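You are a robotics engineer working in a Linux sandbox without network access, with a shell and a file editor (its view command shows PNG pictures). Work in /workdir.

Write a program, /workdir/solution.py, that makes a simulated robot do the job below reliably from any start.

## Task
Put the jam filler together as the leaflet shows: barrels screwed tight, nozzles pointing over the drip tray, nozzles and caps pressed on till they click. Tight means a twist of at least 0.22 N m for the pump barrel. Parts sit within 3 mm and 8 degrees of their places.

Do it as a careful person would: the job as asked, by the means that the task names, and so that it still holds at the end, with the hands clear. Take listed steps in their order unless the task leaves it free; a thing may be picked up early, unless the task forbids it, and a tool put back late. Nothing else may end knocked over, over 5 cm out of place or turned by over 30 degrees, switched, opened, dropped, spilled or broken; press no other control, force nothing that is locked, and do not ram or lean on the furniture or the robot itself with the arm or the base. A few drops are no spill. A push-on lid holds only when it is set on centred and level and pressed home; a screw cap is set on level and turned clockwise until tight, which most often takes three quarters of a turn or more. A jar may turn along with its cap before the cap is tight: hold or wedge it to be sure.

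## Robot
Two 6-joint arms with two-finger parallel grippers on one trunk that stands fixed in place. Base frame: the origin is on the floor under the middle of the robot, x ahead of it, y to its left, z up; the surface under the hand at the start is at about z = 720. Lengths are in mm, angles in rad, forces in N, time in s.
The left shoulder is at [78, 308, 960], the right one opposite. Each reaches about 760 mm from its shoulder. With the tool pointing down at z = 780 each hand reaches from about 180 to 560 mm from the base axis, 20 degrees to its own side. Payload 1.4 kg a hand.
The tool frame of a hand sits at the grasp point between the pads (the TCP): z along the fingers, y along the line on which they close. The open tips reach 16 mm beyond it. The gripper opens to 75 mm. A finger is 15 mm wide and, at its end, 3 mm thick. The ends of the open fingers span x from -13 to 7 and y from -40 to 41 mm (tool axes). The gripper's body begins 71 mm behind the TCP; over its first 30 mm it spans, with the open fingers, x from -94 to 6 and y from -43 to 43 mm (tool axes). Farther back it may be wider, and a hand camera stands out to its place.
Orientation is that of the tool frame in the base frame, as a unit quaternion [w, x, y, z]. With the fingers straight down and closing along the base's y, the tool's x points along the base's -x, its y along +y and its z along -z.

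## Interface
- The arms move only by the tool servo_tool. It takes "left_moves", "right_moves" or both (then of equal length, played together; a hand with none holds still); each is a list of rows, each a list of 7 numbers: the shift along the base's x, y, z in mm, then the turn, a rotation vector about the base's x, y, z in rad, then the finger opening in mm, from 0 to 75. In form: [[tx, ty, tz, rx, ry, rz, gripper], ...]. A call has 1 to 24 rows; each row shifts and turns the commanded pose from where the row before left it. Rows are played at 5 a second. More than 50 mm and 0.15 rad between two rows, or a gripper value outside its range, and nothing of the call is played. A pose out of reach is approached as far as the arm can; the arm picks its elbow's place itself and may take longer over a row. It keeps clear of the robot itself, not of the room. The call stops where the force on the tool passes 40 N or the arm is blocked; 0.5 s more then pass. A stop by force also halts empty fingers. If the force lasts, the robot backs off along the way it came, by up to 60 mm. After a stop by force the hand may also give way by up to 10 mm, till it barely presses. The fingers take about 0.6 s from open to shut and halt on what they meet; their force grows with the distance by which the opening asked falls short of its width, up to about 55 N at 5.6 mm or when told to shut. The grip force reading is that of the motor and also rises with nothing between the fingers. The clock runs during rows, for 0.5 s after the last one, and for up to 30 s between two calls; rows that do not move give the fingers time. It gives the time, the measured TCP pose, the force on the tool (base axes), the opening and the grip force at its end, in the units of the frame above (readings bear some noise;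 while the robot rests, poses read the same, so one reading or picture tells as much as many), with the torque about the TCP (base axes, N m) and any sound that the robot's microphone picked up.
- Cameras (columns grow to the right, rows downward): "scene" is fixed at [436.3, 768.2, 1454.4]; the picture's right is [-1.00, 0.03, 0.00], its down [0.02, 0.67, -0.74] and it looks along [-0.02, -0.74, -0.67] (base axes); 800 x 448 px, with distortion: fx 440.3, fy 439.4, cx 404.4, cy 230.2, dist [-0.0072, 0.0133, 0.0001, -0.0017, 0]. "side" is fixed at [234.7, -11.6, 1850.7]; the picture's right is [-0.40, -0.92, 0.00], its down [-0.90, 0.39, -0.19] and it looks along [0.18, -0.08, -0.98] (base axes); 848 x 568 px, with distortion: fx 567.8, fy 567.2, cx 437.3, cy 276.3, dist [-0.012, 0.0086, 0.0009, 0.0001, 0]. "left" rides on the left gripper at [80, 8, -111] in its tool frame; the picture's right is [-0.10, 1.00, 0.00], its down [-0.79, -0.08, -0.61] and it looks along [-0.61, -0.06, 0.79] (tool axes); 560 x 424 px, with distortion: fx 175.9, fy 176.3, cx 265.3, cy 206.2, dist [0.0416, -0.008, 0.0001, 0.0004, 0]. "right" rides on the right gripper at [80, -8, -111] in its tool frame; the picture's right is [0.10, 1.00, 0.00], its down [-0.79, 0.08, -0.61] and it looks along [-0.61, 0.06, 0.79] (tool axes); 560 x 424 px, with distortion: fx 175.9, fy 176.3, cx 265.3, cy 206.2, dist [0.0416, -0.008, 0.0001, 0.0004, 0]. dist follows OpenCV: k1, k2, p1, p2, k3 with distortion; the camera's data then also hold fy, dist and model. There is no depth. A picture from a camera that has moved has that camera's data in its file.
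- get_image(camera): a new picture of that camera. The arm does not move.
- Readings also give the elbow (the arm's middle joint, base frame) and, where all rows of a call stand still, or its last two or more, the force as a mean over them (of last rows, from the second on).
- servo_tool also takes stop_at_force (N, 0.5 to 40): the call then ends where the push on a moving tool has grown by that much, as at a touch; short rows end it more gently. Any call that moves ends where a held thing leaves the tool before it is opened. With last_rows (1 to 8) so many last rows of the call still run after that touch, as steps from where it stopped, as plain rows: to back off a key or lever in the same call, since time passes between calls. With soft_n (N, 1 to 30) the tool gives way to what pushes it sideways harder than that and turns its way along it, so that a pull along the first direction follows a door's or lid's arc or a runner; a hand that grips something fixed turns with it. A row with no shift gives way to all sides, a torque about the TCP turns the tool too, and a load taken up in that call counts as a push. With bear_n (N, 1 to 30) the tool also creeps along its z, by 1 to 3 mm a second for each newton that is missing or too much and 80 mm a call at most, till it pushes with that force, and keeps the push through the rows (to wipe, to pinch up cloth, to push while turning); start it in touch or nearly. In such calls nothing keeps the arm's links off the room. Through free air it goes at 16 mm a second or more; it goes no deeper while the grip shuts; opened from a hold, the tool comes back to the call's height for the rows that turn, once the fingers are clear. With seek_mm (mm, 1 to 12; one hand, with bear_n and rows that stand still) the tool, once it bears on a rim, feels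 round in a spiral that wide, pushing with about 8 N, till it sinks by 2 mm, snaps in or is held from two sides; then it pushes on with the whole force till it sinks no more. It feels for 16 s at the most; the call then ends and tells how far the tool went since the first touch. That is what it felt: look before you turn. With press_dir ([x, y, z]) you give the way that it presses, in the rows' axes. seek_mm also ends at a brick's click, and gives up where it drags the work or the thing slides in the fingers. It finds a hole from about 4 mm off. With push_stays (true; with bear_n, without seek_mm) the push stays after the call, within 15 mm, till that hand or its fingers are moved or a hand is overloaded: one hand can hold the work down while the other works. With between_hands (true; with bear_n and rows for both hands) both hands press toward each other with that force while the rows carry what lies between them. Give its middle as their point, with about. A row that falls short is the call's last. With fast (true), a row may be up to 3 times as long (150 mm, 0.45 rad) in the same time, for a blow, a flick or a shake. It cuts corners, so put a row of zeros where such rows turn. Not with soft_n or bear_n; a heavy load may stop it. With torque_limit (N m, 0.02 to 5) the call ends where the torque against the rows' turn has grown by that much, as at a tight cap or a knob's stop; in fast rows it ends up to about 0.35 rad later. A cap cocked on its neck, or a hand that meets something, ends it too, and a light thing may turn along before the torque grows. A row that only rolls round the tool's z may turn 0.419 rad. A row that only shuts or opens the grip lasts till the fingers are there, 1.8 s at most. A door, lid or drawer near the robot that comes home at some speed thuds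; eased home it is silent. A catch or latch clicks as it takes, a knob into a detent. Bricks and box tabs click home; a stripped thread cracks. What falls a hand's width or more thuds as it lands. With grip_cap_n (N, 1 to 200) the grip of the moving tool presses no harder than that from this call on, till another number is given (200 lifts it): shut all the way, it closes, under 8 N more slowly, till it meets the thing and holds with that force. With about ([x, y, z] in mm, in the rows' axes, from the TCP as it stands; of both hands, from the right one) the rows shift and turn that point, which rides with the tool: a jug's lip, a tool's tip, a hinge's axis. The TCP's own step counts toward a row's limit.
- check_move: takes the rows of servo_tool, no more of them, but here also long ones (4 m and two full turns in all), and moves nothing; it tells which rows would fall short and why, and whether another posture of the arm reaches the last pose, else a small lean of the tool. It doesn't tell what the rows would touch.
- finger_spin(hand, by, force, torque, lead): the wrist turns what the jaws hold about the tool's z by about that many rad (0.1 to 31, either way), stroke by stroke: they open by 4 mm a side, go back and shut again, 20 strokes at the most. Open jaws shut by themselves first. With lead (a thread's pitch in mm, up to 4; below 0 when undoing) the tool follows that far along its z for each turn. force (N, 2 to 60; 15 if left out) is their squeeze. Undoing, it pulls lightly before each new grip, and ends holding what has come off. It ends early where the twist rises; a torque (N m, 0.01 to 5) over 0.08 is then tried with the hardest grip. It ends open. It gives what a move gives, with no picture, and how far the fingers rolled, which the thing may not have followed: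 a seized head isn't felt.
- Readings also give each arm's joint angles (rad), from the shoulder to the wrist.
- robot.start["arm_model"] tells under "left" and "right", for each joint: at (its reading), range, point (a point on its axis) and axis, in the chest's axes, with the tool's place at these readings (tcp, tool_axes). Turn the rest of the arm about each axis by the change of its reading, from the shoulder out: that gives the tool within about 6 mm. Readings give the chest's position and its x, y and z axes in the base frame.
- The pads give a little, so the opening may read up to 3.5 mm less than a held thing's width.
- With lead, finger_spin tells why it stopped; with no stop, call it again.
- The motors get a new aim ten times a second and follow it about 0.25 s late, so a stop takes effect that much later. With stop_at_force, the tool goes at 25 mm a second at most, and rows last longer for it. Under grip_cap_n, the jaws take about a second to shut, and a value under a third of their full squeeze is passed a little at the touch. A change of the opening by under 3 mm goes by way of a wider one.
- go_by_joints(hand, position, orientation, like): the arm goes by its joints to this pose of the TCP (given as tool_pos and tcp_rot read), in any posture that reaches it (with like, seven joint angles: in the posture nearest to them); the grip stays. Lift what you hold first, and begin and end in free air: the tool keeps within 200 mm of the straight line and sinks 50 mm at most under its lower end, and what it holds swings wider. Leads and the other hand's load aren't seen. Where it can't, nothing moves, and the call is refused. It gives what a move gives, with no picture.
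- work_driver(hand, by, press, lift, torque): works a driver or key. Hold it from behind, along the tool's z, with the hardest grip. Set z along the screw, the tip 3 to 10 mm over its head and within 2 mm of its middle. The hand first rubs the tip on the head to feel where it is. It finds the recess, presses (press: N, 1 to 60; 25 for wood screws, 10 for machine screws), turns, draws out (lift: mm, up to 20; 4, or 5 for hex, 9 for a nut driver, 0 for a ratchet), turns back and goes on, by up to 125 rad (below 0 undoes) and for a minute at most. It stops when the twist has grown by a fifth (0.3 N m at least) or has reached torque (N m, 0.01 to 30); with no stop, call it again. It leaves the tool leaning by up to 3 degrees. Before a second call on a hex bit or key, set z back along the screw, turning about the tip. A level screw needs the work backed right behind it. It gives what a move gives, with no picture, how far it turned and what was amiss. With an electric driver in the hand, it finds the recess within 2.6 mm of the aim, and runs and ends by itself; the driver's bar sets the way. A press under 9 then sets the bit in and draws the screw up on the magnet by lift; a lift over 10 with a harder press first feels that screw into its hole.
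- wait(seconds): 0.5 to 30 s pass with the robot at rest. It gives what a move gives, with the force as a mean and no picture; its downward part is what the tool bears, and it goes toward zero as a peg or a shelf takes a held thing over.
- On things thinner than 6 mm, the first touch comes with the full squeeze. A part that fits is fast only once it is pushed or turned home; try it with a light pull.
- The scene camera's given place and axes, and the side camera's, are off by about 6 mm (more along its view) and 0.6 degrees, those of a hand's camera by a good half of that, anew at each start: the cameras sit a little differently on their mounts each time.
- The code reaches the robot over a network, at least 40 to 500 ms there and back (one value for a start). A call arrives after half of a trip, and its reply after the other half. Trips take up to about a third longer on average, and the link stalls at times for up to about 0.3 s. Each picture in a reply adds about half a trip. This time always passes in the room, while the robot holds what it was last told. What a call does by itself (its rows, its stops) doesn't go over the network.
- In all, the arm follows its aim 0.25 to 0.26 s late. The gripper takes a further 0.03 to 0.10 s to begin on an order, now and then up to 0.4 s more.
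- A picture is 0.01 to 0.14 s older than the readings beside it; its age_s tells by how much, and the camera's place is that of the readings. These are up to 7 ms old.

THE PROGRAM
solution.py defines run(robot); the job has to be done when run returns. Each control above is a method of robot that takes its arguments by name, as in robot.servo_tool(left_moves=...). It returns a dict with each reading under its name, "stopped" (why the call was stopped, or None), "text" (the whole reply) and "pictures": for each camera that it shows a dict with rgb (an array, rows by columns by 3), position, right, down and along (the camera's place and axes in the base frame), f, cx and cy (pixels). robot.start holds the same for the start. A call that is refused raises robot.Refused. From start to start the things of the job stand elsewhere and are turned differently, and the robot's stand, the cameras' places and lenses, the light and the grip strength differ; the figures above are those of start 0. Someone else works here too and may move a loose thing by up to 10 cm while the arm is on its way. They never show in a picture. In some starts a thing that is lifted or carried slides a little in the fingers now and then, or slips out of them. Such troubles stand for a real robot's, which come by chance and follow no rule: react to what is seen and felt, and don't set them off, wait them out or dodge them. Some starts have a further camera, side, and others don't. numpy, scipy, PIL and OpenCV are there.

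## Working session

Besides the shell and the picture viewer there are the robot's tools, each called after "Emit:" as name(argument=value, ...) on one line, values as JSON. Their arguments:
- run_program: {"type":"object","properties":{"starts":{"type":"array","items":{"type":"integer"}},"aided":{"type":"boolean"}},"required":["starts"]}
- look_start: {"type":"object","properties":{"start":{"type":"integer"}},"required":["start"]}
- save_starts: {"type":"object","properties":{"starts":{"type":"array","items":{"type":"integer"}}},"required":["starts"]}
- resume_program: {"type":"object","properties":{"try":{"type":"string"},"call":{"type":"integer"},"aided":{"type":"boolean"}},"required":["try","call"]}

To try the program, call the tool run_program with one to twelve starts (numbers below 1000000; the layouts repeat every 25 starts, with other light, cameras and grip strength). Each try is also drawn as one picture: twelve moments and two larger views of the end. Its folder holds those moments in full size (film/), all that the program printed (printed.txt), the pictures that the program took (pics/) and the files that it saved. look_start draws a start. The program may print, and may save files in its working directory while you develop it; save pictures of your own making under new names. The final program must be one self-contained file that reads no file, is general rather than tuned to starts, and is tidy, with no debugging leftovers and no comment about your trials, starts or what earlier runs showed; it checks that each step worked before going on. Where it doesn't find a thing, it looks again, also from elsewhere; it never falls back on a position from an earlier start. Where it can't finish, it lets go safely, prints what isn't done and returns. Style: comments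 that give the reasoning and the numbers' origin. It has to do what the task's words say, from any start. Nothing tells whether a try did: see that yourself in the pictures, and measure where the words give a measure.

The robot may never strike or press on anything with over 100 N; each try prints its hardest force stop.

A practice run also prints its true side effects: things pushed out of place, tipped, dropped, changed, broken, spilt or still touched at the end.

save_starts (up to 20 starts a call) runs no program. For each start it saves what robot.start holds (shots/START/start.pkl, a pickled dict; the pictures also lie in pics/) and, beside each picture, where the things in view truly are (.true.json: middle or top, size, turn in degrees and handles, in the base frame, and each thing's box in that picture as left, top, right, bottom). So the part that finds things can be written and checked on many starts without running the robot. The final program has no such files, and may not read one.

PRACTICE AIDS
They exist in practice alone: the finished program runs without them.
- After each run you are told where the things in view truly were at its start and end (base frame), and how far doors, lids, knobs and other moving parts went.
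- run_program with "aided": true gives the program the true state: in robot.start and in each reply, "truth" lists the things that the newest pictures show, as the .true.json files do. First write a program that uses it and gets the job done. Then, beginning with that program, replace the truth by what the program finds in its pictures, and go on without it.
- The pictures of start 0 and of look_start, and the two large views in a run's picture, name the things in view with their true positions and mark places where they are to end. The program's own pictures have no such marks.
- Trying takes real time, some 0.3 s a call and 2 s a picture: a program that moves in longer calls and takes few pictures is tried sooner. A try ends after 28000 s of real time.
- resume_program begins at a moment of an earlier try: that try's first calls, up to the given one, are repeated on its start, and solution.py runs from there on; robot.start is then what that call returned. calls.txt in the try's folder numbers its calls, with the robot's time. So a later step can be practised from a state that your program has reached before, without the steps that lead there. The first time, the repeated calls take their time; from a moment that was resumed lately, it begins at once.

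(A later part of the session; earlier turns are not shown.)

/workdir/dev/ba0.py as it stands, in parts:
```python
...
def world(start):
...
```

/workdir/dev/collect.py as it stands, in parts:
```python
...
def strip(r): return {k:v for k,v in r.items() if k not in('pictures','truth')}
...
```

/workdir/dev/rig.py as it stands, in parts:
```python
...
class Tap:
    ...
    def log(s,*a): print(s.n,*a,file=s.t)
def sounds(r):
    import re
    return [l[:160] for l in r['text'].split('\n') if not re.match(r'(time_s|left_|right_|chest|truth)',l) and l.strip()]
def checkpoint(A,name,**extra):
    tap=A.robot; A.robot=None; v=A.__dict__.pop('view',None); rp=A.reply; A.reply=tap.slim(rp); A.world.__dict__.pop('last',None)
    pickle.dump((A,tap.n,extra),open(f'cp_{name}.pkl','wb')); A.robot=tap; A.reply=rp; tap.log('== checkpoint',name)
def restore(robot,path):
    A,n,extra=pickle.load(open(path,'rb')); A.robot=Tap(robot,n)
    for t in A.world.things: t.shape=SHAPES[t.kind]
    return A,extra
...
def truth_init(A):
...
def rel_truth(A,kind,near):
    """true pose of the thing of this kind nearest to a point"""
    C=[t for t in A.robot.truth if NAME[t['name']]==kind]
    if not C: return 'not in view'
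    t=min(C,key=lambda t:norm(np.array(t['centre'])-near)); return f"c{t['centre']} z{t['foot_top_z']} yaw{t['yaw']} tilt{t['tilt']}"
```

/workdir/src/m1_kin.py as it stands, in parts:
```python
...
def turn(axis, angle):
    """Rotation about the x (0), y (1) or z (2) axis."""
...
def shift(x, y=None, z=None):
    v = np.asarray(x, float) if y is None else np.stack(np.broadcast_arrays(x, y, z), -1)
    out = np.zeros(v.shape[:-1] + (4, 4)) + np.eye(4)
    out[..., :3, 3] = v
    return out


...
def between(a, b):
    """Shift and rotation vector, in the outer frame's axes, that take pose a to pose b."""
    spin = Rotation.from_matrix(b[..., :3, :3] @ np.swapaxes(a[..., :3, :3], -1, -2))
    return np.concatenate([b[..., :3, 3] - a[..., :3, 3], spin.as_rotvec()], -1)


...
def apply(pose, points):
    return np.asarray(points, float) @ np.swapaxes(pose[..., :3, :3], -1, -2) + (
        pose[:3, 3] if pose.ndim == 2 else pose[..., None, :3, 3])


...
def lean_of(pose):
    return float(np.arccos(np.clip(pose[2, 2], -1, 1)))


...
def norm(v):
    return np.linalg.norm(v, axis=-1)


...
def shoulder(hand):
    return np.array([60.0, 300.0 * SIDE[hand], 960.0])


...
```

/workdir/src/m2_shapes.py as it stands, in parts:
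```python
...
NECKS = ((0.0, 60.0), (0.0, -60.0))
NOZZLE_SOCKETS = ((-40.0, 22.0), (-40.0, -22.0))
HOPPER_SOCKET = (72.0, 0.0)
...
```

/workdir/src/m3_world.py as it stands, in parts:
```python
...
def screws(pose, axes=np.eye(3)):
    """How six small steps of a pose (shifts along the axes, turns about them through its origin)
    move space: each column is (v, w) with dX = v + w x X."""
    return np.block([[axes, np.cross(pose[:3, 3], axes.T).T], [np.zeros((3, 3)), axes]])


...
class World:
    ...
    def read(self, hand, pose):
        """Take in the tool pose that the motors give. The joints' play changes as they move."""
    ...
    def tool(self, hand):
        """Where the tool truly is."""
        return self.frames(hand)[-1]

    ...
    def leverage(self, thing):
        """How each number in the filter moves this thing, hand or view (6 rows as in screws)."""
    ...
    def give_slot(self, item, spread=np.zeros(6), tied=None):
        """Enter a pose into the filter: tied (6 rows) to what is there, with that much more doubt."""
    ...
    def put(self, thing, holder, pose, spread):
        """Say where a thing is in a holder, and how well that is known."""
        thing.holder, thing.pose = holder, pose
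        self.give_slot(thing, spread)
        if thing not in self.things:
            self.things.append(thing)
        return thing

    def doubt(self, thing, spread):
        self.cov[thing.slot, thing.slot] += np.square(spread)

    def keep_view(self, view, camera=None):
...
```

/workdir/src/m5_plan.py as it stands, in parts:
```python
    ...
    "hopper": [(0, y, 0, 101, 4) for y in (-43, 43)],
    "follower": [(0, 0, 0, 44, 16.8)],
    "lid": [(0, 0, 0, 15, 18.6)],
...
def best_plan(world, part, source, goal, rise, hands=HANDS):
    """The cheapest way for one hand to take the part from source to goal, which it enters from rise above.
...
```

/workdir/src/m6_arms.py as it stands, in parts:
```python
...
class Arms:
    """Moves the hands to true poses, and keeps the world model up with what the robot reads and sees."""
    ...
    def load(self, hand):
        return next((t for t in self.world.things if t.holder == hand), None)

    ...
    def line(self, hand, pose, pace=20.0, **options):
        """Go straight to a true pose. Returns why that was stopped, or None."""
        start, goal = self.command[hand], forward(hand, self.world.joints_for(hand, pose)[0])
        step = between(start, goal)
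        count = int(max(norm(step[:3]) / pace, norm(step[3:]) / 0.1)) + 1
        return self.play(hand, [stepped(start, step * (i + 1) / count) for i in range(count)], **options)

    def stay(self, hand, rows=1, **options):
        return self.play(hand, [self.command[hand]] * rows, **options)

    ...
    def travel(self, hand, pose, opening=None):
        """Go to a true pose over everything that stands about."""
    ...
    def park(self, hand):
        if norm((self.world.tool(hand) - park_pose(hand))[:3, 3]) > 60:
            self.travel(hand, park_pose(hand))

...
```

```bash
cd /workdir; python - <<'E'
s=open('src/m3_world.py').read()
s=s.replace('''    def doubt(self, thing, spread):
        self.cov[thing.slot, thing.slot] += np.square(spread)
''','''    def doubt(self, thing, spread, pivot=None):
        """The thing may have shifted, and turned about its origin or a pivot, by that much in its holder."""
        spread = np.diag(np.asarray(spread, float))
        if pivot is not None:
            spread[:3, 3:] = np.cross(spread[3:, 3:], thing.pose[:3, 3] - pivot).T
        self.cov[np.ix_(thing.slot, thing.slot)] += spread @ spread.T

    def hand_over(self, thing, holder):
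        """The thing stays where it is, and goes with another holder from now on."""
        pose = self.pose(thing)
        tied = np.linalg.solve(screws(pose, self.pose(holder)[:3, :3]), self.leverage(thing) - self.leverage(holder))
        thing.holder, thing.pose = holder, inv(self.pose(holder)) @ pose
        self.give_slot(thing, tied=tied)
''')
open('src/m3_world.py','w').write(s)
E
cat > dev/x1.py <<'E'
from rig import *
SEATS=[("tray",(-88.8,0),14,18,np.pi/2)]+[("nozzle",a,45.3,58.3,0) for a in NOZZLE_SOCKETS]+[("valve",a,57,66,0) for a in NECKS]+[("ring",a,47,66,0) for a in NECKS]+[("barrel",a,50,66,0) for a in NECKS]+[("piston",a,74,122,0) for a in NECKS]+[("bar",(0,0),148.6,172,np.pi/2)]+[("cap",a,157,172,0) for a in NECKS]+[("hopper",HOPPER_SOCKET,46,64,0),("follower",HOPPER_SOCKET,100,164,0),("lid",HOPPER_SOCKET,157,164,0)]
class X:
    def __init__(s,A,base): s.A=A; s.w=A.world; s.base=base; s.log=A.robot.log
    def look(s,h,part,tag=''):
        seen=s.A.look(h); d,sh=seen.get(part,(0,0)); b=seen.get(s.base,(0,0))
        s.log(f'  look {tag} part {d:.0f}/{sh:.2f} base {b[0]:.0f}/{b[1]:.2f}'); return seen
    def state(s,h,tag):
        r=s.A.reply; e=between(s.A.command[h],s.A.reading[h])
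        s.log(f'  {tag} t{r["time_s"]} e{e[:3]} F{r[h+"_ft_force"]} M{r[h+"_torque"]} w{r[h+"_width"]} g{r[h+"_grasp_force"]} stop={r["stopped"]}',*sounds(r))
    def take(s,part,plan):
        A,w,h,g=s.A,s.w,plan.hand,plan.grip
        A.park(HANDS[h=='left'])
        above=lambda z: shift(0,0,z)@w.pose(part)@plan.take@g.pose
        A.travel(h,above(50),g.opening); w.doubt(part,[2,2,0,0,0,.02]); s.look(h,part,'hover')
        A.line(h,above(20)); s.look(h,part,'near')
        A.line(h,above(0),pace=10); s.state(h,'down'); s.look(h,part,'at')
        err=between(above(0),w.tool(h)); s.log('  grasp err',err[:3],np.degrees(err[3:]))
        A.stay(h,opening=0); s.state(h,'closed')
        w.hand_over(part,h); nominal=inv(g.pose); act=part.pose@plan.take
        c=apply(g.pose,[0,0,10.]); ct=apply(act,c); ct[1]=0; pitch=between(nominal,act)[4]
        R=turn(1,pitch)@nominal; R[:3,3]=0
        w.put(part,h,shift(ct)@R@shift(-c),[0]*6); w.doubt(part,[1,.4,1,.02,.03,.02],ct); p0=part.pose
        A.line(h,shift(0,0,45)@w.tool(h)); s.state(h,'lifted'); s.look(h,part,'held')
        d=between(p0,part.pose); s.log('  in hand change',d[:3],np.degrees(d[3:]),'model lean %.1f'%np.degrees(lean_of(w.pose(part))),'z%.1f'%w.pose(part)[2,3],rel_truth(A,part.kind,w.pose(part)[:3,3]))
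    def off(s,part,goal,tag):
        T=inv(s.w.pose(s.base))@s.w.pose(part); d=between(goal,T)
        s.log(f'  {tag} off{d[:3]} rot{np.degrees(d[3:])} z{T[2,3]:.1f} | truth',rel_truth(s.A,part.kind,s.w.pose(part)[:3,3]))
    def aim(s,part,goal,z): 
        g=goal.copy(); g[2,3]=z; return s.w.pose(s.base)@g@inv(part.pose)
    def bring(s,part,h,goal,entry):
        A,w=s.A,s.w
        A.travel(h,s.aim(part,goal,entry+22)); w.doubt(part,[.3,.1,.3,.003,.01,.003],np.zeros(3)); s.look(h,part,'over'); s.off(part,goal,'over')
        A.line(h,s.aim(part,goal,entry+8),pace=10); s.state(h,'near'); s.look(h,part,'near'); s.off(part,goal,'near')
    def leave(s,part,h,goal,g):
        A,w=s.A,s.w
        A.stay(h,opening=g.release); w.hand_over(part,s.base); w.doubt(part,[1,1,3,.02,.02,.02])
        A.line(h,shift(0,0,40)@w.tool(h)); s.state(h,'left'); s.look(h,part,'after'); s.off(part,goal,'after')
    def choose(s,i):
        kind,at,z,entry,yaw=SEATS[i]; goal=shift(*at,z)@turn(2,yaw); w=s.w
        P=[(best_plan(w,t,w.pose(t),w.pose(s.base)@goal,entry-z+22),t) for t in w.things if t.kind==kind and t.holder is None]
        plan,part=min(P,key=lambda x:x[0].cost)
        s.log(f'### {i} {kind} {plan.hand} tilt {np.degrees(plan.grip.tilt):.0f} cost {plan.cost:.1f} at',w.pose(part)[:3,3])
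        return part,plan,goal@plan.give,entry
E
cat > solution.py <<'E'
import sys; sys.path[:0]=['/workdir/src','/workdir/dev']
from x1 import *
def run(robot):
    A=Arms(Tap(robot)); base=truth_init(A); x=X(A,base); checkpoint(A,'s',base=base)
    for i in range(7):
        part,plan,goal,entry=x.choose(i); h=plan.hand
        x.take(part,plan); x.bring(part,h,goal,entry); checkpoint(A,f'{i}a',base=base,part=part,plan=plan,goal=goal,entry=entry)
        A.line(h,x.aim(part,goal,entry+1),pace=5); x.state(h,'rim')
        A.stay(h,3,bear_n={'nozzle':20}.get(part.kind,5),seek_mm=5,press_dir=[0,0,-1]); x.state(h,'seek'); A.world.doubt(part,[1,.3,1,.01,.04,.01],np.zeros(3)); x.look(h,part,'in'); x.off(part,goal,'in')
        x.leave(part,h,goal,plan.grip); checkpoint(A,f'{i}b',base=base)
E
```

```text
(no output)
```

Emit:
run_program(starts=[0], aided=true)

```text
start 0: the program ran to its end; ended at 313 s after 157 calls; force stops 0; side effects: none; picture: runs/009_start0/film.png
truly, at the start (base frame, mm): drip tray middle [428.0, -446.0, 729.0], turned 161.0 degrees; pump valve middle [651.0, 127.0, 730.0], turned 143.0 degrees; seal ring middle [562.0, 221.0, 724.0], turned 20.0 degrees; piston middle [477.0, 92.0, 769.0], turned -19.0 degrees; pump valve middle [653.0, 61.0, 730.0], turned 76.0 degrees; seal ring middle [642.0, 222.0, 724.0], turned -45.0 degrees; piston middle [580.0, 140.0, 769.0], turned 22.0 degrees; push bar middle [349.0, -51.0, 732.0], turned -97.0 degrees; jam hopper middle [643.0, -284.0, 787.0], turned -77.0 degrees; follower plate middle [419.0, -278.0, 750.0], turned 171.0 degrees; hopper lid middle [578.0, 357.0, 736.0], turned -137.0 degrees; pump barrel middle [674.0, -129.0, 755.0], turned -10.0 degrees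; piston cap middle [410.0, 259.0, 731.0], turned -8.0 degrees; filling nozzle middle [531.0, -253.0, 747.0], turned -77.0 degrees; pump barrel middle [347.0, 246.0, 755.0], turned -29.0 degrees; piston cap middle [340.0, -274.0, 731.0], turned 107.0 degrees
truly, at the end (base frame, mm): drip tray middle [419.0, -38.0, 740.0], turned -92.0 degrees; pump valve middle [512.0, 17.0, 775.0], turned 110.0 degrees; seal ring middle [510.0, 9.0, 784.0], turned -11.0 degrees; piston middle [477.0, 92.0, 769.0], turned -19.0 degrees; pump valve middle [505.0, -103.0, 775.0], turned 54.0 degrees; seal ring middle [511.0, -109.0, 784.0], turned -92.0 degrees; piston middle [580.0, 140.0, 769.0], turned 22.0 degrees; push bar middle [349.0, -51.0, 732.0], turned -97.0 degrees; jam hopper middle [643.0, -284.0, 787.0], turned -77.0 degrees; follower plate middle [419.0, -278.0, 750.0], turned 171.0 degrees; hopper lid middle [578.0, 357.0, 736.0], turned -137.0 degrees; pump barrel middle [674.0, -129.0, 755.0], turned -10.0 degrees; piston cap middle [410.0, 259.0, 731.0], turned -8.0 degrees; filling nozzle middle [441.0, -62.0, 784.0], turned -93.0 degrees; pump barrel middle [347.0, 246.0, 755.0], turned -29.0 degrees; piston cap middle [340.0, -274.0, 731.0], turned 107.0 degrees
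```

```bash
cd /workdir; cut -c1-260 runs/009_start0/log.txt | grep -v "^[0-9]* survey" | head -120
```

```text
17 == checkpoint s
17 ### 0 tray right tilt 0 cost 4.3 at [ 427.6 -444.9  720. ]
19   look hover part 33/0.94 base 0/0.00
21   look near part 32/0.94 base 0/0.00
22   down t37.8 e[-1.  -0.1  1.1] F[-1.6, 0.2, 0.7] M[0.01, 0.03, 0.04] w21.8 g0.1 stop=None right joints allow a turn about the tool's z of: [0.524, -3.665]
23   look at part 50/0.92 base 0/0.00
23   grasp err [0.  0.1 2.2] [-0.3  0.3  0.6]
24   closed t39.2 e[-0.4 -0.2  0.2] F[-0.4, 0.2, 1.6] M[-0.07, 0.0, 0.03] w2.0 g54.4 stop=None right joints allow a turn about the tool's z of: [0.524, -3.665]
25   lifted t40.5 e[ 2.2 -2.  -3.3] F[0.3, 0.9, -2.5] M[0.07, 0.0, -0.03] w2.0 g55.6 stop=None right joints allow a turn about the tool's z of: [0.524, -3.665]
26   look held part 0/0.00 base 0/0.00
26   in hand change [0. 0. 0.] [0. 0. 0.] model lean 0.2 z761.8 c[427.0, -446.0, 769.0] z[760.0, 779.0] yaw161.0 tilt0
28   look over part 26/0.85 base 56/0.71
28   over off[-1.9 -1.6 24.6] rot[-1.2 -0.6 -0.6] z38.6 | truth c[424.0, -51.0, 769.0] z[759.0, 778.0] yaw-90.0 tilt1
29   near t48.3 e[-0.1 -3.1  0.3] F[-1.7, -1.2, 0.5] M[-0.03, 0.01, -0.03] w2.0 g55.1 stop=None right joints allow a turn about the tool's z of: [1.571, -2.618]
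30   look near part 26/0.77 base 60/0.66
30   near off[ 1.  -3.1 11.6] rot[-0.7 -0.  -0.7] z25.6 | truth c[427.0, -53.0, 756.0] z[746.0, 765.0] yaw-90.0 tilt0
30 == checkpoint 0a
31   rim t49.9 e[ 0.7 -1.3  0.8] F[-1.6, -0.5, 1.1] M[-0.06, -0.01, -0.01] w2.0 g55.0 stop=None right joints allow a turn about the tool's z of: [1.571, -2.618]
32   seek t68.2 e[0. 0. 0.] F[-0.2, -0.5, 6.8] M[-0.05, 0.02, -0.05] w2.0 g55.2 stop=None right joints allow a turn about the tool's z of: [1.571, -2.618] the right tool went since the first touch: [-1.1, 2.1, -0.1]
33   look in part 35/0.77 base 46/0.55
33   in off[-1.2  0.4 -3.7] rot[-0.8  0.2  0.6] z10.3 | truth c[425.0, -50.0, 740.0] z[731.0, 749.0] yaw-89.0 tilt0
35   left t70.9 e[ 2.2  1.4 -6.1] F[-0.4, -0.1, -2.1] M[0.02, -0.03, 0.1] w11.9 g0.1 stop=None right joints allow a turn about the tool's z of: [1.571, -2.618]
36   look after part 25/0.96 base 67/0.61
36   after off[-0.3  2.1 -5.8] rot[-1.   0.5  0.5] z8.2 | truth c[425.0, -49.0, 740.0] z[731.0, 749.0] yaw-89.0 tilt0
36 == checkpoint 0b
36 ### 1 nozzle right tilt 30 cost 2.9 at [ 582.2 -354.4  729.2]
39   look hover part 46/0.78 base 64/0.65
41   look near part 45/0.73 base 58/0.57
42   down t83.4 e[-1.6  1.9  2.5] F[-4.8, 1.9, 1.3] M[0.05, 0.04, 0.01] w38.9 g0.1 stop=None right joints allow a turn about the tool's z of: [3.142, -1.047]
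43   look at part 46/0.67 base 53/0.44
43   grasp err [-2.   1.2  2.2] [0.3 0.1 0.7]
44   closed t85.3 e[-0.2  1.2  2.5] F[-3.1, 0.0, 1.0] M[0.0, 0.02, 0.03] w19.8 g55.3 stop=None right joints allow a turn about the tool's z of: [3.142, -1.047]
45   lifted t86.6 e[ 2.   0.4 -2.8] F[-0.4, 0.3, -2.0] M[0.0, 0.0, -0.01] w19.7 g54.9 stop=None right joints allow a turn about the tool's z of: [3.142, -1.047]
46   look held part 37/0.70 base 73/0.65
46   in hand change [-1.  -0.1  0.2] [ 0.1 -0.2 -0.5] model lean 0.4 z770.6 c[531.0, -253.0, 747.0] z[730.0, 764.0] yaw-77.0 tilt0
48   look over part 37/0.77 base 144/0.75
48   over off[-1.8 -2.7 38.9] rot[-0.6 -0.2  0.9] z84.2 | truth c[531.0, -253.0, 747.0] z[730.0, 764.0] yaw-77.0 tilt0
49   near t93.7 e[-2.8 -2.2  1.1] F[-0.6, 0.2, 0.9] M[-0.03, 0.02, 0.04] w19.7 g55.4 stop=None right joints allow a turn about the tool's z of: [2.094, -2.094]
50   look near part 37/0.69 base 153/0.73
50   near off[-1.6 -2.4 22. ] rot[-0.7  0.   0.5] z67.3 | truth c[531.0, -253.0, 747.0] z[730.0, 764.0] yaw-77.0 tilt0
50 == checkpoint 1a
51   rim t95.2 e[-1.1 -1.5  1.6] F[0.5, -0.3, 1.2] M[-0.06, -0.02, 0.05] w19.7 g55.3 stop=None right joints allow a turn about the tool's z of: [2.094, -2.094]
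52   seek t99.4 e[0. 0. 0.] F[-4.7, -1.9, 2.6] M[0.0, -0.02, 0.01] w19.4 g55.0 stop=stopped in row 3 (right hand): it sank and bears again, or is held from two sides; the commanded pose is now the measured one right joints allow a turn about the tool's z of: [
53   look in part 37/0.71 base 151/0.73
53   in off[0.7 0.2 0.3] rot[-0.1 -0.1  0.1] z45.6 | truth c[531.0, -253.0, 747.0] z[730.0, 764.0] yaw-77.0 tilt0
55   left t102.0 e[ 2.2  2.6 -3.6] F[0.5, -0.1, -1.8] M[0.01, 0.03, 0.05] w29.4 g0.1 stop=None right joints allow a turn about the tool's z of: [2.094, -2.094]
56   look after part 44/0.84 base 161/0.79
56   after off[ 1.6  0.9 -0.6] rot[-0.2 -0.3  0.3] z44.7 | truth c[531.0, -253.0, 747.0] z[730.0, 764.0] yaw-77.0 tilt0
56 == checkpoint 1b
56 ### 2 nozzle right tilt 35 cost 3.0 at [ 557.3 -247.6  729.7]
59   look hover part 46/0.88 base 76/0.74
61   look near part 44/0.92 base 71/0.70
62   down t110.4 e[-2.2  0.9  0.4] F[-1.4, 0.3, 0.5] M[0.01, 0.02, 0.0] w39.4 g0.0 stop=None right joints allow a turn about the tool's z of: [1.92, -2.269]
63   look at part 42/0.97 base 61/0.62
63   grasp err [-1.6  1.3  0.7] [0.1 0.4 0.6]
64   closed t111.9 e[-0.5  0.9  1. ] F[-0.7, -0.7, 1.9] M[0.02, 0.01, 0.04] w19.9 g55.5 stop=None right joints allow a turn about the tool's z of: [1.92, -2.269]
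65   lifted t113.2 e[ 2.9  0.1 -1.5] F[0.6, -0.6, -1.2] M[-0.02, -0.02, 0.0] w19.9 g55.4 stop=None right joints allow a turn about the tool's z of: [1.92, -2.269]
66   look held part 33/0.88 base 74/0.81
66   in hand change [-0.7 -0.1  0.1] [0.1 0.4 0.1] model lean 0.8 z771.6 c[532.0, -253.0, 789.0] z[772.0, 806.0] yaw-77.0 tilt1
68   look over part 33/0.64 base 126/0.75
68   over off[-4.3 -0.8 37.4] rot[-0.5  0.1  0.3] z82.7 | truth c[444.0, -73.0, 820.0] z[803.0, 838.0] yaw-89.0 tilt2
69   near t118.2 e[-2.8 -2.5  1.6] F[0.1, 0.6, 0.7] M[0.0, 0.0, 0.01] w19.9 g55.1 stop=None right joints allow a turn about the tool's z of: [1.222, -2.967]
70   look near part 33/0.72 base 118/0.76
70   near off[-1.6 -2.5 22.4] rot[-0.6  0.2 -0.2] z67.7 | truth c[447.0, -74.0, 805.0] z[788.0, 823.0] yaw-90.0 tilt2
70 == checkpoint 2a
71   rim t119.9 e[-0.6 -2.2  2.9] F[-0.2, -0.3, 1.3] M[-0.07, 0.01, -0.03] w19.8 g55.4 stop=None right joints allow a turn about the tool's z of: [1.222, -2.967]
72   seek t125.5 e[0. 0. 0.] F[-2.9, -1.3, 1.8] M[0.0, -0.02, -0.02] w19.8 g55.4 stop=stopped in row 3 (right hand): it sank and bears again, or is held from two sides; the commanded pose is now the measured one right joints allow a turn about the tool's z of:
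73   look in part 33/0.91 base 104/0.57
73   in off[ 1.2 -0.6  0.2] rot[-0.6 -0.9  0.2] z45.5 | truth c[448.0, -72.0, 784.0] z[767.0, 801.0] yaw-90.0 tilt0
75   left t128.5 e[ 1.4 -0.4 -4.3] F[0.2, -0.4, -1.7] M[0.0, -0.01, -0.02] w29.4 g0.1 stop=None right joints allow a turn about the tool's z of: [1.222, -2.967]
76   look after part 42/0.82 base 124/0.78
76   after off[ 2.6 -0.9 -0.9] rot[-1.  -0.6  0.6] z44.4 | truth c[448.0, -72.0, 784.0] z[767.0, 801.0] yaw-90.0 tilt0
76 == checkpoint 2b
76 ### 3 valve left tilt 45 cost 7.5 at [650.8 127.3 719.8]
80   look hover part 25/1.00 base 74/0.81
82   look near part 24/1.00 base 64/0.63
83   down t144.6 e[-5.2  1.2  3.1] F[0.3, 0.1, 1.1] M[-0.04, 0.03, 0.03] w32.3 g0.0 stop=None left joints allow a turn about the tool's z of: [1.222, -0.698]
84   look at part 23/1.00 base 41/0.88
84   grasp err [-4.4  0.1  3.9] [-0.2  0.2  0. ]
85   closed t146.1 e[-1.7  1.   3.3] F[-6.6, 1.0, 2.6] M[0.05, -0.01, -0.03] w12.2 g55.1 stop=None left joints allow a turn about the tool's z of: [1.222, -0.698]
86   lifted t147.4 e[ 0.6  1.1 -4.7] F[-0.1, -0.4, -1.9] M[0.02, -0.03, 0.0] w12.2 g55.0 stop=None left joints allow a turn about the tool's z of: [1.222, -0.524]
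87   look held part 22/0.79 base 72/0.74
87   in hand change [ 0.1 -0.4  0.6] [ 0.3 -1.1 -0.3] model lean 1.1 z758.4 c[647.0, 126.0, 769.0] z[758.0, 779.0] yaw144.0 tilt1
89   look over part 22/0.84 base 108/0.84
89   over off[-2.   3.4 32.5] rot[0.4 0.3 1. ] z89.5 | truth c[513.0, 15.0, 820.0] z[810.0, 831.0] yaw114.0 tilt2
90   near t152.7 e[-1.6  3.   1.1] F[-1.2, 0.5, 1.9] M[0.04, 0.04, -0.01] w12.2 g54.9 stop=None left joints allow a turn about the tool's z of: [0.873, -3.316]
91   look near part 22/0.81 base 106/0.82
91   near off[-2.   2.2 18.5] rot[0.1 0.3 0.7] z75.5 | truth c[514.0, 14.0, 806.0] z[795.0, 817.0] yaw114.0 tilt2
91 == checkpoint 3a
92   rim t154.3 e[-1.1  1.3  2.7] F[0.1, 0.6, 1.0] M[0.03, 0.07, 0.0] w12.2 g54.7 stop=None left joints allow a turn about the tool's z of: [0.873, -3.316]
93   seek t173.4 e[0. 0. 0.] F[-1.8, -1.2, 5.1] M[-0.05, -0.01, 0.07] w12.2 g55.1 stop=None left joints allow a turn about the tool's z of: [0.873, -3.316] the left tool went since the first touch: [-1.2, 1.8, -0.1]
94   look in part 4/1.00 base 90/0.78
94   in off[-1.  -2.9 -9.9] rot[-5.9 -1.8 -0.7] z47.1 | truth c[514.0, 11.0, 776.0] z[765.0, 786.0] yaw113.0 tilt2
96   left t180.8 e[ -4.3   7.6 -13.8] F[1.2, -0.4, -1.1] M[0.0, -0.05, 0.02] w21.9 g0.1 stop=None left joints allow a turn about the tool's z of: [0.873, -3.316]
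97   look after part 6/0.19 base 102/0.80
97   after off[  0.8  -2.  -13.6] rot[-5.8 -2.4 -0.9] z43.4 | truth c[514.0, 11.0, 775.0] z[765.0, 785.0] yaw113.0 tilt0
97 == checkpoint 3b
97 ### 4 valve left tilt 45 cost 6.9 at [653.4  60.6 719.7]
100   look hover part 26/0.96 base 52/0.84
102   look near part 25/1.00 base 50/0.64
103   down t190.1 e[-2.4 -0.5 -0.3] F[-3.9, 1.8, 2.0] M[0.04, 0.04, 0.02] w32.1 g0.1 stop=None left joints allow a turn about the tool's z of: [1.92, -2.094]
104   look at part 24/0.85 base 31/0.73
104   grasp err [-2.5 -0.8  0.9] [-0.2  0.6 -0.1]
105   closed t191.6 e[-1.3  0.1  0. ] F[-2.6, 1.1, 0.6] M[0.0, 0.05, -0.04] w12.1 g55.0 stop=None left joints allow a turn about the tool's z of: [1.92, -2.094]
106   lifted t192.9 e[ 1.8 -0.2 -2.3] F[2.3, -0.9, -1.9] M[-0.04, -0.07, 0.02] w12.1 g54.8 stop=None left joints allow a turn about the tool's z of: [1.92, -2.094]
107   look held part 17/0.83 base 51/0.86
107   in hand change [ 0.1 -0.3  0.5] [ 0.2 -0.5 -0.3] model lean 1.1 z759.9 c[652.0, 59.0, 770.0] z[760.0, 781.0] yaw75.0 tilt0
109   look over part 17/0.76 base 108/0.76
109   over off[-2.2  0.  35.3] rot[ 0.5 -0.2 -0.6] z92.3 | truth c[512.0, -108.0, 823.0] z[813.0, 834.0] yaw59.0 tilt1
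110   near t198.2 e[-2.4  2.  -0.4] F[-3.3, 3.5, 0.0] M[0.02, -0.01, -0.02] w12.1 g55.2 stop=None left joints allow a turn about the tool's z of: [2.094, -2.094]
111   look near part 17/0.63 base 110/0.74
111   near off[-3.2  0.8 16.9] rot[ 0.7  0.3 -0.6] z73.9 | truth c[510.0, -107.0, 805.0] z[794.0, 816.0] yaw59.0 tilt2
111 == checkpoint 4a
112   rim t199.8 e[-1.6  1.1  2.5] F[-0.5, -2.1, 1.2] M[0.04, 0.03, 0.02] w12.1 g55.0 stop=None left joints allow a turn about the tool's z of: [2.094, -2.094]
113   seek t219.1 e[0. 0. 0.] F[-8.1, 1.0, 13.9] M[0.12, -0.02, 0.08] w12.1 g54.9 stop=None left joints allow a turn about the tool's z of: [2.094, -2.094] the left tool went since the first touch: [-1.0, 1.2, 0.4]
114   look in part 0/0.00 base 0/0.00
114   in off[  1.    0.4 -13.7] rot[-6.7 -3.4 -1.9] z43.3 | truth c[514.0, -110.0, 778.0] z[766.0, 789.0] yaw57.0 tilt6
116   left t226.6 e[ -6.6   6.1 -26.5] F[4.9, -10.8, -10.6] M[-0.18, -0.08, -0.1] w19.1 g0.1 stop=None left joints allow a turn about the tool's z of: [2.094, -2.094]
117   look after part 0/0.00 base 0/0.00
117   after off[  1.3   0.4 -14.8] rot[-6.5 -2.9 -1.7] z42.2 | truth c[505.0, -103.0, 775.0] z[765.0, 785.0] yaw54.0 tilt0
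```

```bash
cd /workdir; cut -c1-200 runs/009_start0/log.txt | sed -n '121,200p' | grep -v "look\|checkpoint" | sed 's/left joints allow.*\]//' ; python - <<'E'
import pickle
f=open('runs/009_start0/calls.pkl','rb'); L=[]
try:
    while 1: L.append(pickle.load(f))
except EOFError: pass
for i in (52,72): 
    print(i,L[i][0],[k for k in L[i][2] if not k.startswith(('left','right'))]); print([l[:300] for l in L[i][2]['text'].split('\n') if not l.startswith(('left','right'))])
E
```

```text
113   seek t219.1 e[0. 0. 0.] F[-8.1, 1.0, 13.9] M[0.12, -0.02, 0.08] w12.1 g54.9 stop=None  the left tool went since the first touch: [-
114   in off[  1.    0.4 -13.7] rot[-6.7 -3.4 -1.9] z43.3 | truth c[514.0, -110.0, 778.0] z[766.0, 789.0] yaw57.0 tilt6
116   left t226.6 e[ -6.6   6.1 -26.5] F[4.9, -10.8, -10.6] M[-0.18, -0.08, -0.1] w19.1 g0.1 stop=None 
117   after off[  1.3   0.4 -14.8] rot[-6.5 -2.9 -1.7] z42.2 | truth c[505.0, -103.0, 775.0] z[765.0, 785.0] yaw54.0 tilt0
117 ### 5 ring left tilt 20 cost 4.5 at [562.1 221.3 719.9]
123   down t236.9 e[-0.8  0.8  2.6] F[-1.2, -0.6, 1.7] M[0.03, 0.02, 0.03] w64.5 g0.1 stop=None 
124   grasp err [-0.7  0.1  2.3] [0.2 0.  0.2]
125   closed t238.9 e[ 0.5 -0.7  1.7] F[-3.3, 0.2, 0.9] M[-0.03, 0.01, 0.0] w44.3 g55.0 stop=None 
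126   lifted t240.2 e[ 2.6  0.9 -3.9] F[-1.0, -0.5, -2.1] M[0.0, -0.06, 0.0] w44.3 g55.6 stop=None 
127   in hand change [-1.2 -0.2  0.3] [ 0.5 -0.4 -0.2] model lean 0.4 z759.9 c[563.0, 220.0, 764.0] z[760.0, 768.0] yaw20.0 tilt0
129   over off[-2.7  0.4 44.2] rot[0.2 0.2 0.4] z91.2 | truth c[512.0, 12.0, 817.0] z[812.0, 821.0] yaw-7.0 tilt1
130   near t246.7 e[-2.6  0.8  3.1] F[1.4, -1.5, 1.1] M[0.0, 0.03, 0.03] w44.3 g55.2 stop=None 
131   near off[-2.6  0.3 30.3] rot[0.2 0.2 0.4] z77.3 | truth c[513.0, 12.0, 803.0] z[798.0, 807.0] yaw-7.0 tilt1
132   rim t249.1 e[-1.3  1.2  3.8] F[-0.4, -0.1, 0.3] M[0.02, 0.02, 0.01] w44.3 g55.3 stop=None 
133   seek t266.8 e[0. 0. 0.] F[4.1, -1.5, 6.4] M[0.12, 0.09, 0.0] w44.3 g55.1 stop=None  the left tool went since the first touch: [-2.6
134   in off[-4.6 -1.  18.9] rot[-0.4 -2.1 -0.1] z65.9 | truth c[510.0, 10.0, 791.0] z[786.0, 796.0] yaw-8.0 tilt2
136   left t270.8 e[-6.3  2.4 -8.8] F[1.2, -1.1, -1.6] M[-0.02, -0.05, 0.02] w54.3 g0.0 stop=None 
137   after off[-4.8  0.  18. ] rot[-0.3 -2.1 -0.1] z65.0 | truth c[510.0, 9.0, 784.0] z[763.0, 804.0] yaw-11.0 tilt45
137 ### 6 ring left tilt 35 cost 5.1 at [641.9 222.5 719.6]
143   down t280.0 e[-1.2  0.7  2.5] F[-1.6, -0.6, 1.5] M[0.0, 0.05, -0.03] w64.2 g0.0 stop=None 
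144   grasp err [-1.8  0.3  2.7] [-0.3  0.4 -0.7]
145   closed t282.0 e[1.4 0.3 2.2] F[2.6, 0.2, 2.2] M[-0.08, 0.1, -0.01] w43.6 g55.1 stop=None 
146   lifted t283.3 e[ 1.7  0.3 -3.4] F[0.9, -0.6, -1.4] M[0.04, -0.02, 0.0] w43.6 g55.0 stop=None 
147   in hand change [-1.3  0.   0.5] [-0.2 -0.2  0.1] model lean 0.3 z759.7 c[643.0, 222.0, 764.0] z[760.0, 768.0] yaw-45.0 tilt0
149   over off[ 0.1  0.5 44.9] rot[0.5 0.4 0.5] z91.9 | truth c[515.0, -109.0, 817.0] z[812.0, 821.0] yaw-82.0 tilt1
150   near t289.5 e[0.6 1.2 3.6] F[-1.1, 0.6, 1.7] M[0.02, 0.02, 0.01] w43.6 g55.1 stop=None 
151   near off[ 0.3  0.6 31.5] rot[0.3 0.2 0.5] z78.5 | truth c[515.0, -109.0, 803.0] z[799.0, 808.0] yaw-82.0 tilt1
152   rim t291.4 e[-0.8  1.9  2.4] F[0.7, -0.2, 0.0] M[0.02, 0.04, 0.0] w43.6 g55.2 stop=None 
153   seek t309.0 e[0. 0. 0.] F[4.7, -4.2, 3.4] M[-0.03, 0.06, 0.01] w43.8 g54.4 stop=None  the left tool went since the first touch: [-3
154   in off[-7.3 -0.5 20.5] rot[-2.  -3.6  0.6] z67.5 | truth c[510.0, -108.0, 792.0] z[786.0, 797.0] yaw-82.0 tilt3
156   left t312.2 e[-10.3   7.8 -13.9] F[1.6, -0.8, -1.3] M[-0.01, -0.07, 0.04] w54.9 g0.1 stop=None 
157   after off[-19.5   9.3  12.3] rot[ 0.3 -0.4  0.2] z59.3 | truth c[511.0, -109.0, 784.0] z[758.0, 809.0] yaw-92.0 tilt45
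52 servo_tool ['stopped', 'text', 'time_s', 'the right tool went since the first touch', 'chest position', 'chest axes', 'heard', 'stopped in row 3 (right hand)', 'truth', 'pictures']
['time_s: 99.4', 'the right tool went since the first touch: [0.4, -0.2, -5.8]', 'chest position: [0.0, -0.1, 960.0]', 'chest axes: [[1.0, 0.0, 0.0001], [0.0, 1.0, 0.0], [-0.0001, 0.0, 1.0]]', 'heard: snap', 'stopped in row 3 (right hand): it sank and bears again, or is held from two sides; the commanded pose is now the measured one']
72 servo_tool ['stopped', 'text', 'time_s', 'the right tool went since the first touch', 'chest position', 'chest axes', 'heard', 'stopped in row 3 (right hand)', 'truth', 'pictures']
['time_s: 125.5', 'the right tool went since the first touch: [-0.8, 1.7, -12.0]', 'chest position: [0.0, -0.1, 960.0]', 'chest axes: [[1.0, 0.0, 0.0001], [0.0, 1.0, 0.0], [-0.0001, 0.0, 1.0]]', 'heard: snap', 'stopped in row 3 (right hand): it sank and bears again, or is held from two sides; the commanded pose is now the measured one']
```

View /workdir/runs/009_start0/film.png

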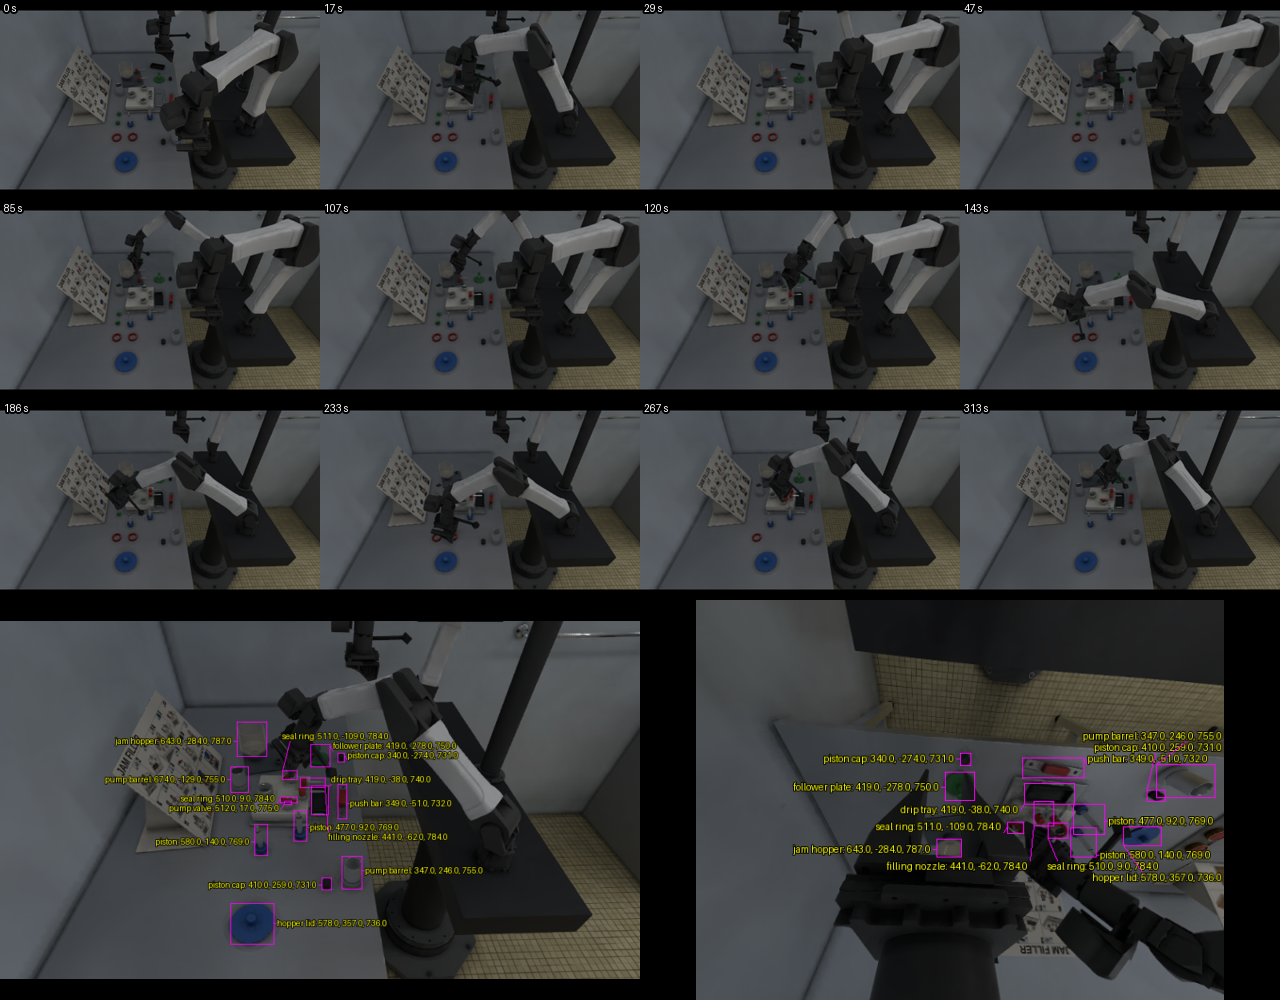

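```bash
cd /workdir; python - <<'E'
s=open('dev/rig.py').read()
s=s.replace('''    return [l[:160] for l in r['text'].split('\\n') if not re.match(r'(time_s|left_|right_|chest|truth)',l) and l.strip()]''','''    return [l[:110].replace('the commanded pose is now the measured one','').replace('tool went since the first touch','went') for l in r['text'].split('\\n') if not re.match(r'(time_s|left|right|chest|truth|stopped)',l) and l.strip()]''')
open('dev/rig.py','w').write(s)
s=open('dev/x1.py').read()
s=s.replace('''stop={r["stopped"]}',*sounds(r))''','''{(r["stopped"] or "")[:75]}',*sounds(r))''')
s=s.replace('''        s.log(f'  look {tag} part {d:.0f}/{sh:.2f} base {b[0]:.0f}/{b[1]:.2f}'); return seen''','''        s.lk=f'part {d:.0f}/{sh:.2f} base {b[0]:.0f}/{b[1]:.2f}'
        if not seen or sh<.6: s.log('  LOOK',tag,s.lk)
        return seen''')
s=s.replace('''z{T[2,3]:.1f} | truth\'''','''z{T[2,3]:.1f} {s.lk} | truth\'''')
s=s.replace("s.state(h,'down'); ","").replace("; s.state(h,'closed')","").replace("s.state(h,'lifted'); ","").replace("; s.off(part,goal,'over')","").replace("s.state(h,'near'); ","").replace("s.state(h,'left'); ","")
s=s.replace("s.log('  in hand change',","s.log('  w',w.width[h],'in hand change',")
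s=s.replace("A.line(h,shift(0,0,40)@w.tool(h));","w.doubt(s.base,[1,1,0,0,0,.005]); A.line(h,shift(0,0,40)@w.tool(h));")
s=s.replace('("tray",(-88.8,0),14,18','("tray",(-88.8,0),11,17').replace('("nozzle",a,45.3,','("nozzle",a,47,')
s+='''    def z(s,part): return (inv(s.w.pose(s.base))@s.w.pose(part))[2,3]
    def insert(s,part,h,goal,entry,depth,n=4):
        A=s.A; out=(s.w.tool(h)[:3,3]-shoulder(h))*(1,1,0); bias=shift(out/norm(out)*1.3)
        A.line(h,bias@s.aim(part,goal,entry+1),pace=4); s.state(h,'rim'); s.off(part,goal,'rim')
        A.line(h,bias@s.aim(part,goal,entry-depth),pace=3); s.state(h,'push'); s.off(part,goal,'push')
        if s.z(part)>entry-2.5:
            A.stay(h,3,bear_n=n,seek_mm=5,press_dir=[0,0,-1]); s.state(h,'seek'); s.off(part,goal,'seek')
    def felt(s,part,h,goal,tag='in'):
        s.w.doubt(part,[.7,.2,.7,.01,.03,.01],np.zeros(3)); s.w.doubt(s.base,[.5,.5,0,0,0,.003]); s.look(h,part,tag); s.off(part,goal,tag)
'''
open('dev/x1.py','w').write(s)
E
cat > solution.py <<'E'
import sys; sys.path[:0]=['/workdir/src','/workdir/dev']
from x1 import *
def run(robot):
    A,E=restore(robot,'/workdir/runs/009_start0/cp_2b.pkl'); base=E['base']; x=X(A,base)
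    for i in range(3,8):
        part,plan,goal,entry=x.choose(i); h=plan.hand
        x.take(part,plan); x.bring(part,h,goal,entry); checkpoint(A,f'{i}a',base=base,part=part,plan=plan,goal=goal,entry=entry)
        x.insert(part,h,goal,entry,10)
        if part.kind=='ring': A.line(h,x.aim(part,goal,43),pace=4); x.state(h,'down')
        x.felt(part,h,goal)
        if part.kind=='barrel':
            checkpoint(A,f'{i}c',base=base,part=part,plan=plan,goal=goal,entry=entry); break
        x.leave(part,h,goal,plan.grip); checkpoint(A,f'{i}b',base=base)
E
```

```text
(no output)
```

Emit:
resume_program(try="009_start0", call=76, aided=true)

```text
start 0: the program ran to its end; ended at 255 s after 99 calls; force stops 0; side effects: filler barrel1 is still touched; picture: runs/010_start0/film.png
truly, at the start (base frame, mm): drip tray middle [428.0, -446.0, 729.0], turned 161.0 degrees; pump valve middle [651.0, 127.0, 730.0], turned 143.0 degrees; seal ring middle [562.0, 221.0, 724.0], turned 20.0 degrees; piston middle [477.0, 92.0, 769.0], turned -19.0 degrees; pump valve middle [653.0, 61.0, 730.0], turned 76.0 degrees; seal ring middle [642.0, 222.0, 724.0], turned -45.0 degrees; piston middle [580.0, 140.0, 769.0], turned 22.0 degrees; push bar middle [349.0, -51.0, 732.0], turned -97.0 degrees; jam hopper middle [643.0, -284.0, 787.0], turned -77.0 degrees; follower plate middle [419.0, -278.0, 750.0], turned 171.0 degrees; hopper lid middle [578.0, 357.0, 736.0], turned -137.0 degrees; pump barrel middle [674.0, -129.0, 755.0], turned -10.0 degrees; piston cap middle [410.0, 259.0, 731.0], turned -8.0 degrees; filling nozzle middle [531.0, -253.0, 747.0], turned -77.0 degrees; pump barrel middle [347.0, 246.0, 755.0], turned -29.0 degrees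; piston cap middle [340.0, -274.0, 731.0], turned 107.0 degrees
truly, at the end (base frame, mm): drip tray middle [425.0, -49.0, 740.0], turned -89.0 degrees; pump valve middle [515.0, 11.0, 775.0], turned 113.0 degrees; seal ring middle [515.0, 11.0, 769.0], turned -7.0 degrees; piston middle [477.0, 92.0, 769.0], turned -19.0 degrees; pump valve middle [514.0, -110.0, 775.0], turned 58.0 degrees; seal ring middle [515.0, -109.0, 769.0], turned -83.0 degrees; piston middle [580.0, 140.0, 769.0], turned 22.0 degrees; push bar middle [349.0, -51.0, 732.0], turned -97.0 degrees; jam hopper middle [643.0, -284.0, 787.0], turned -77.0 degrees; follower plate middle [419.0, -278.0, 750.0], turned 171.0 degrees; hopper lid middle [578.0, 357.0, 736.0], turned -137.0 degrees; pump barrel middle [674.0, -129.0, 755.0], turned -10.0 degrees; piston cap middle [410.0, 259.0, 731.0], turned -8.0 degrees; filling nozzle middle [448.0, -72.0, 784.0], turned -90.0 degrees; pump barrel middle [515.0, 10.0, 817.0], turned -52.0 degrees; piston cap middle [340.0, -274.0, 731.0], turned 107.0 degrees
```

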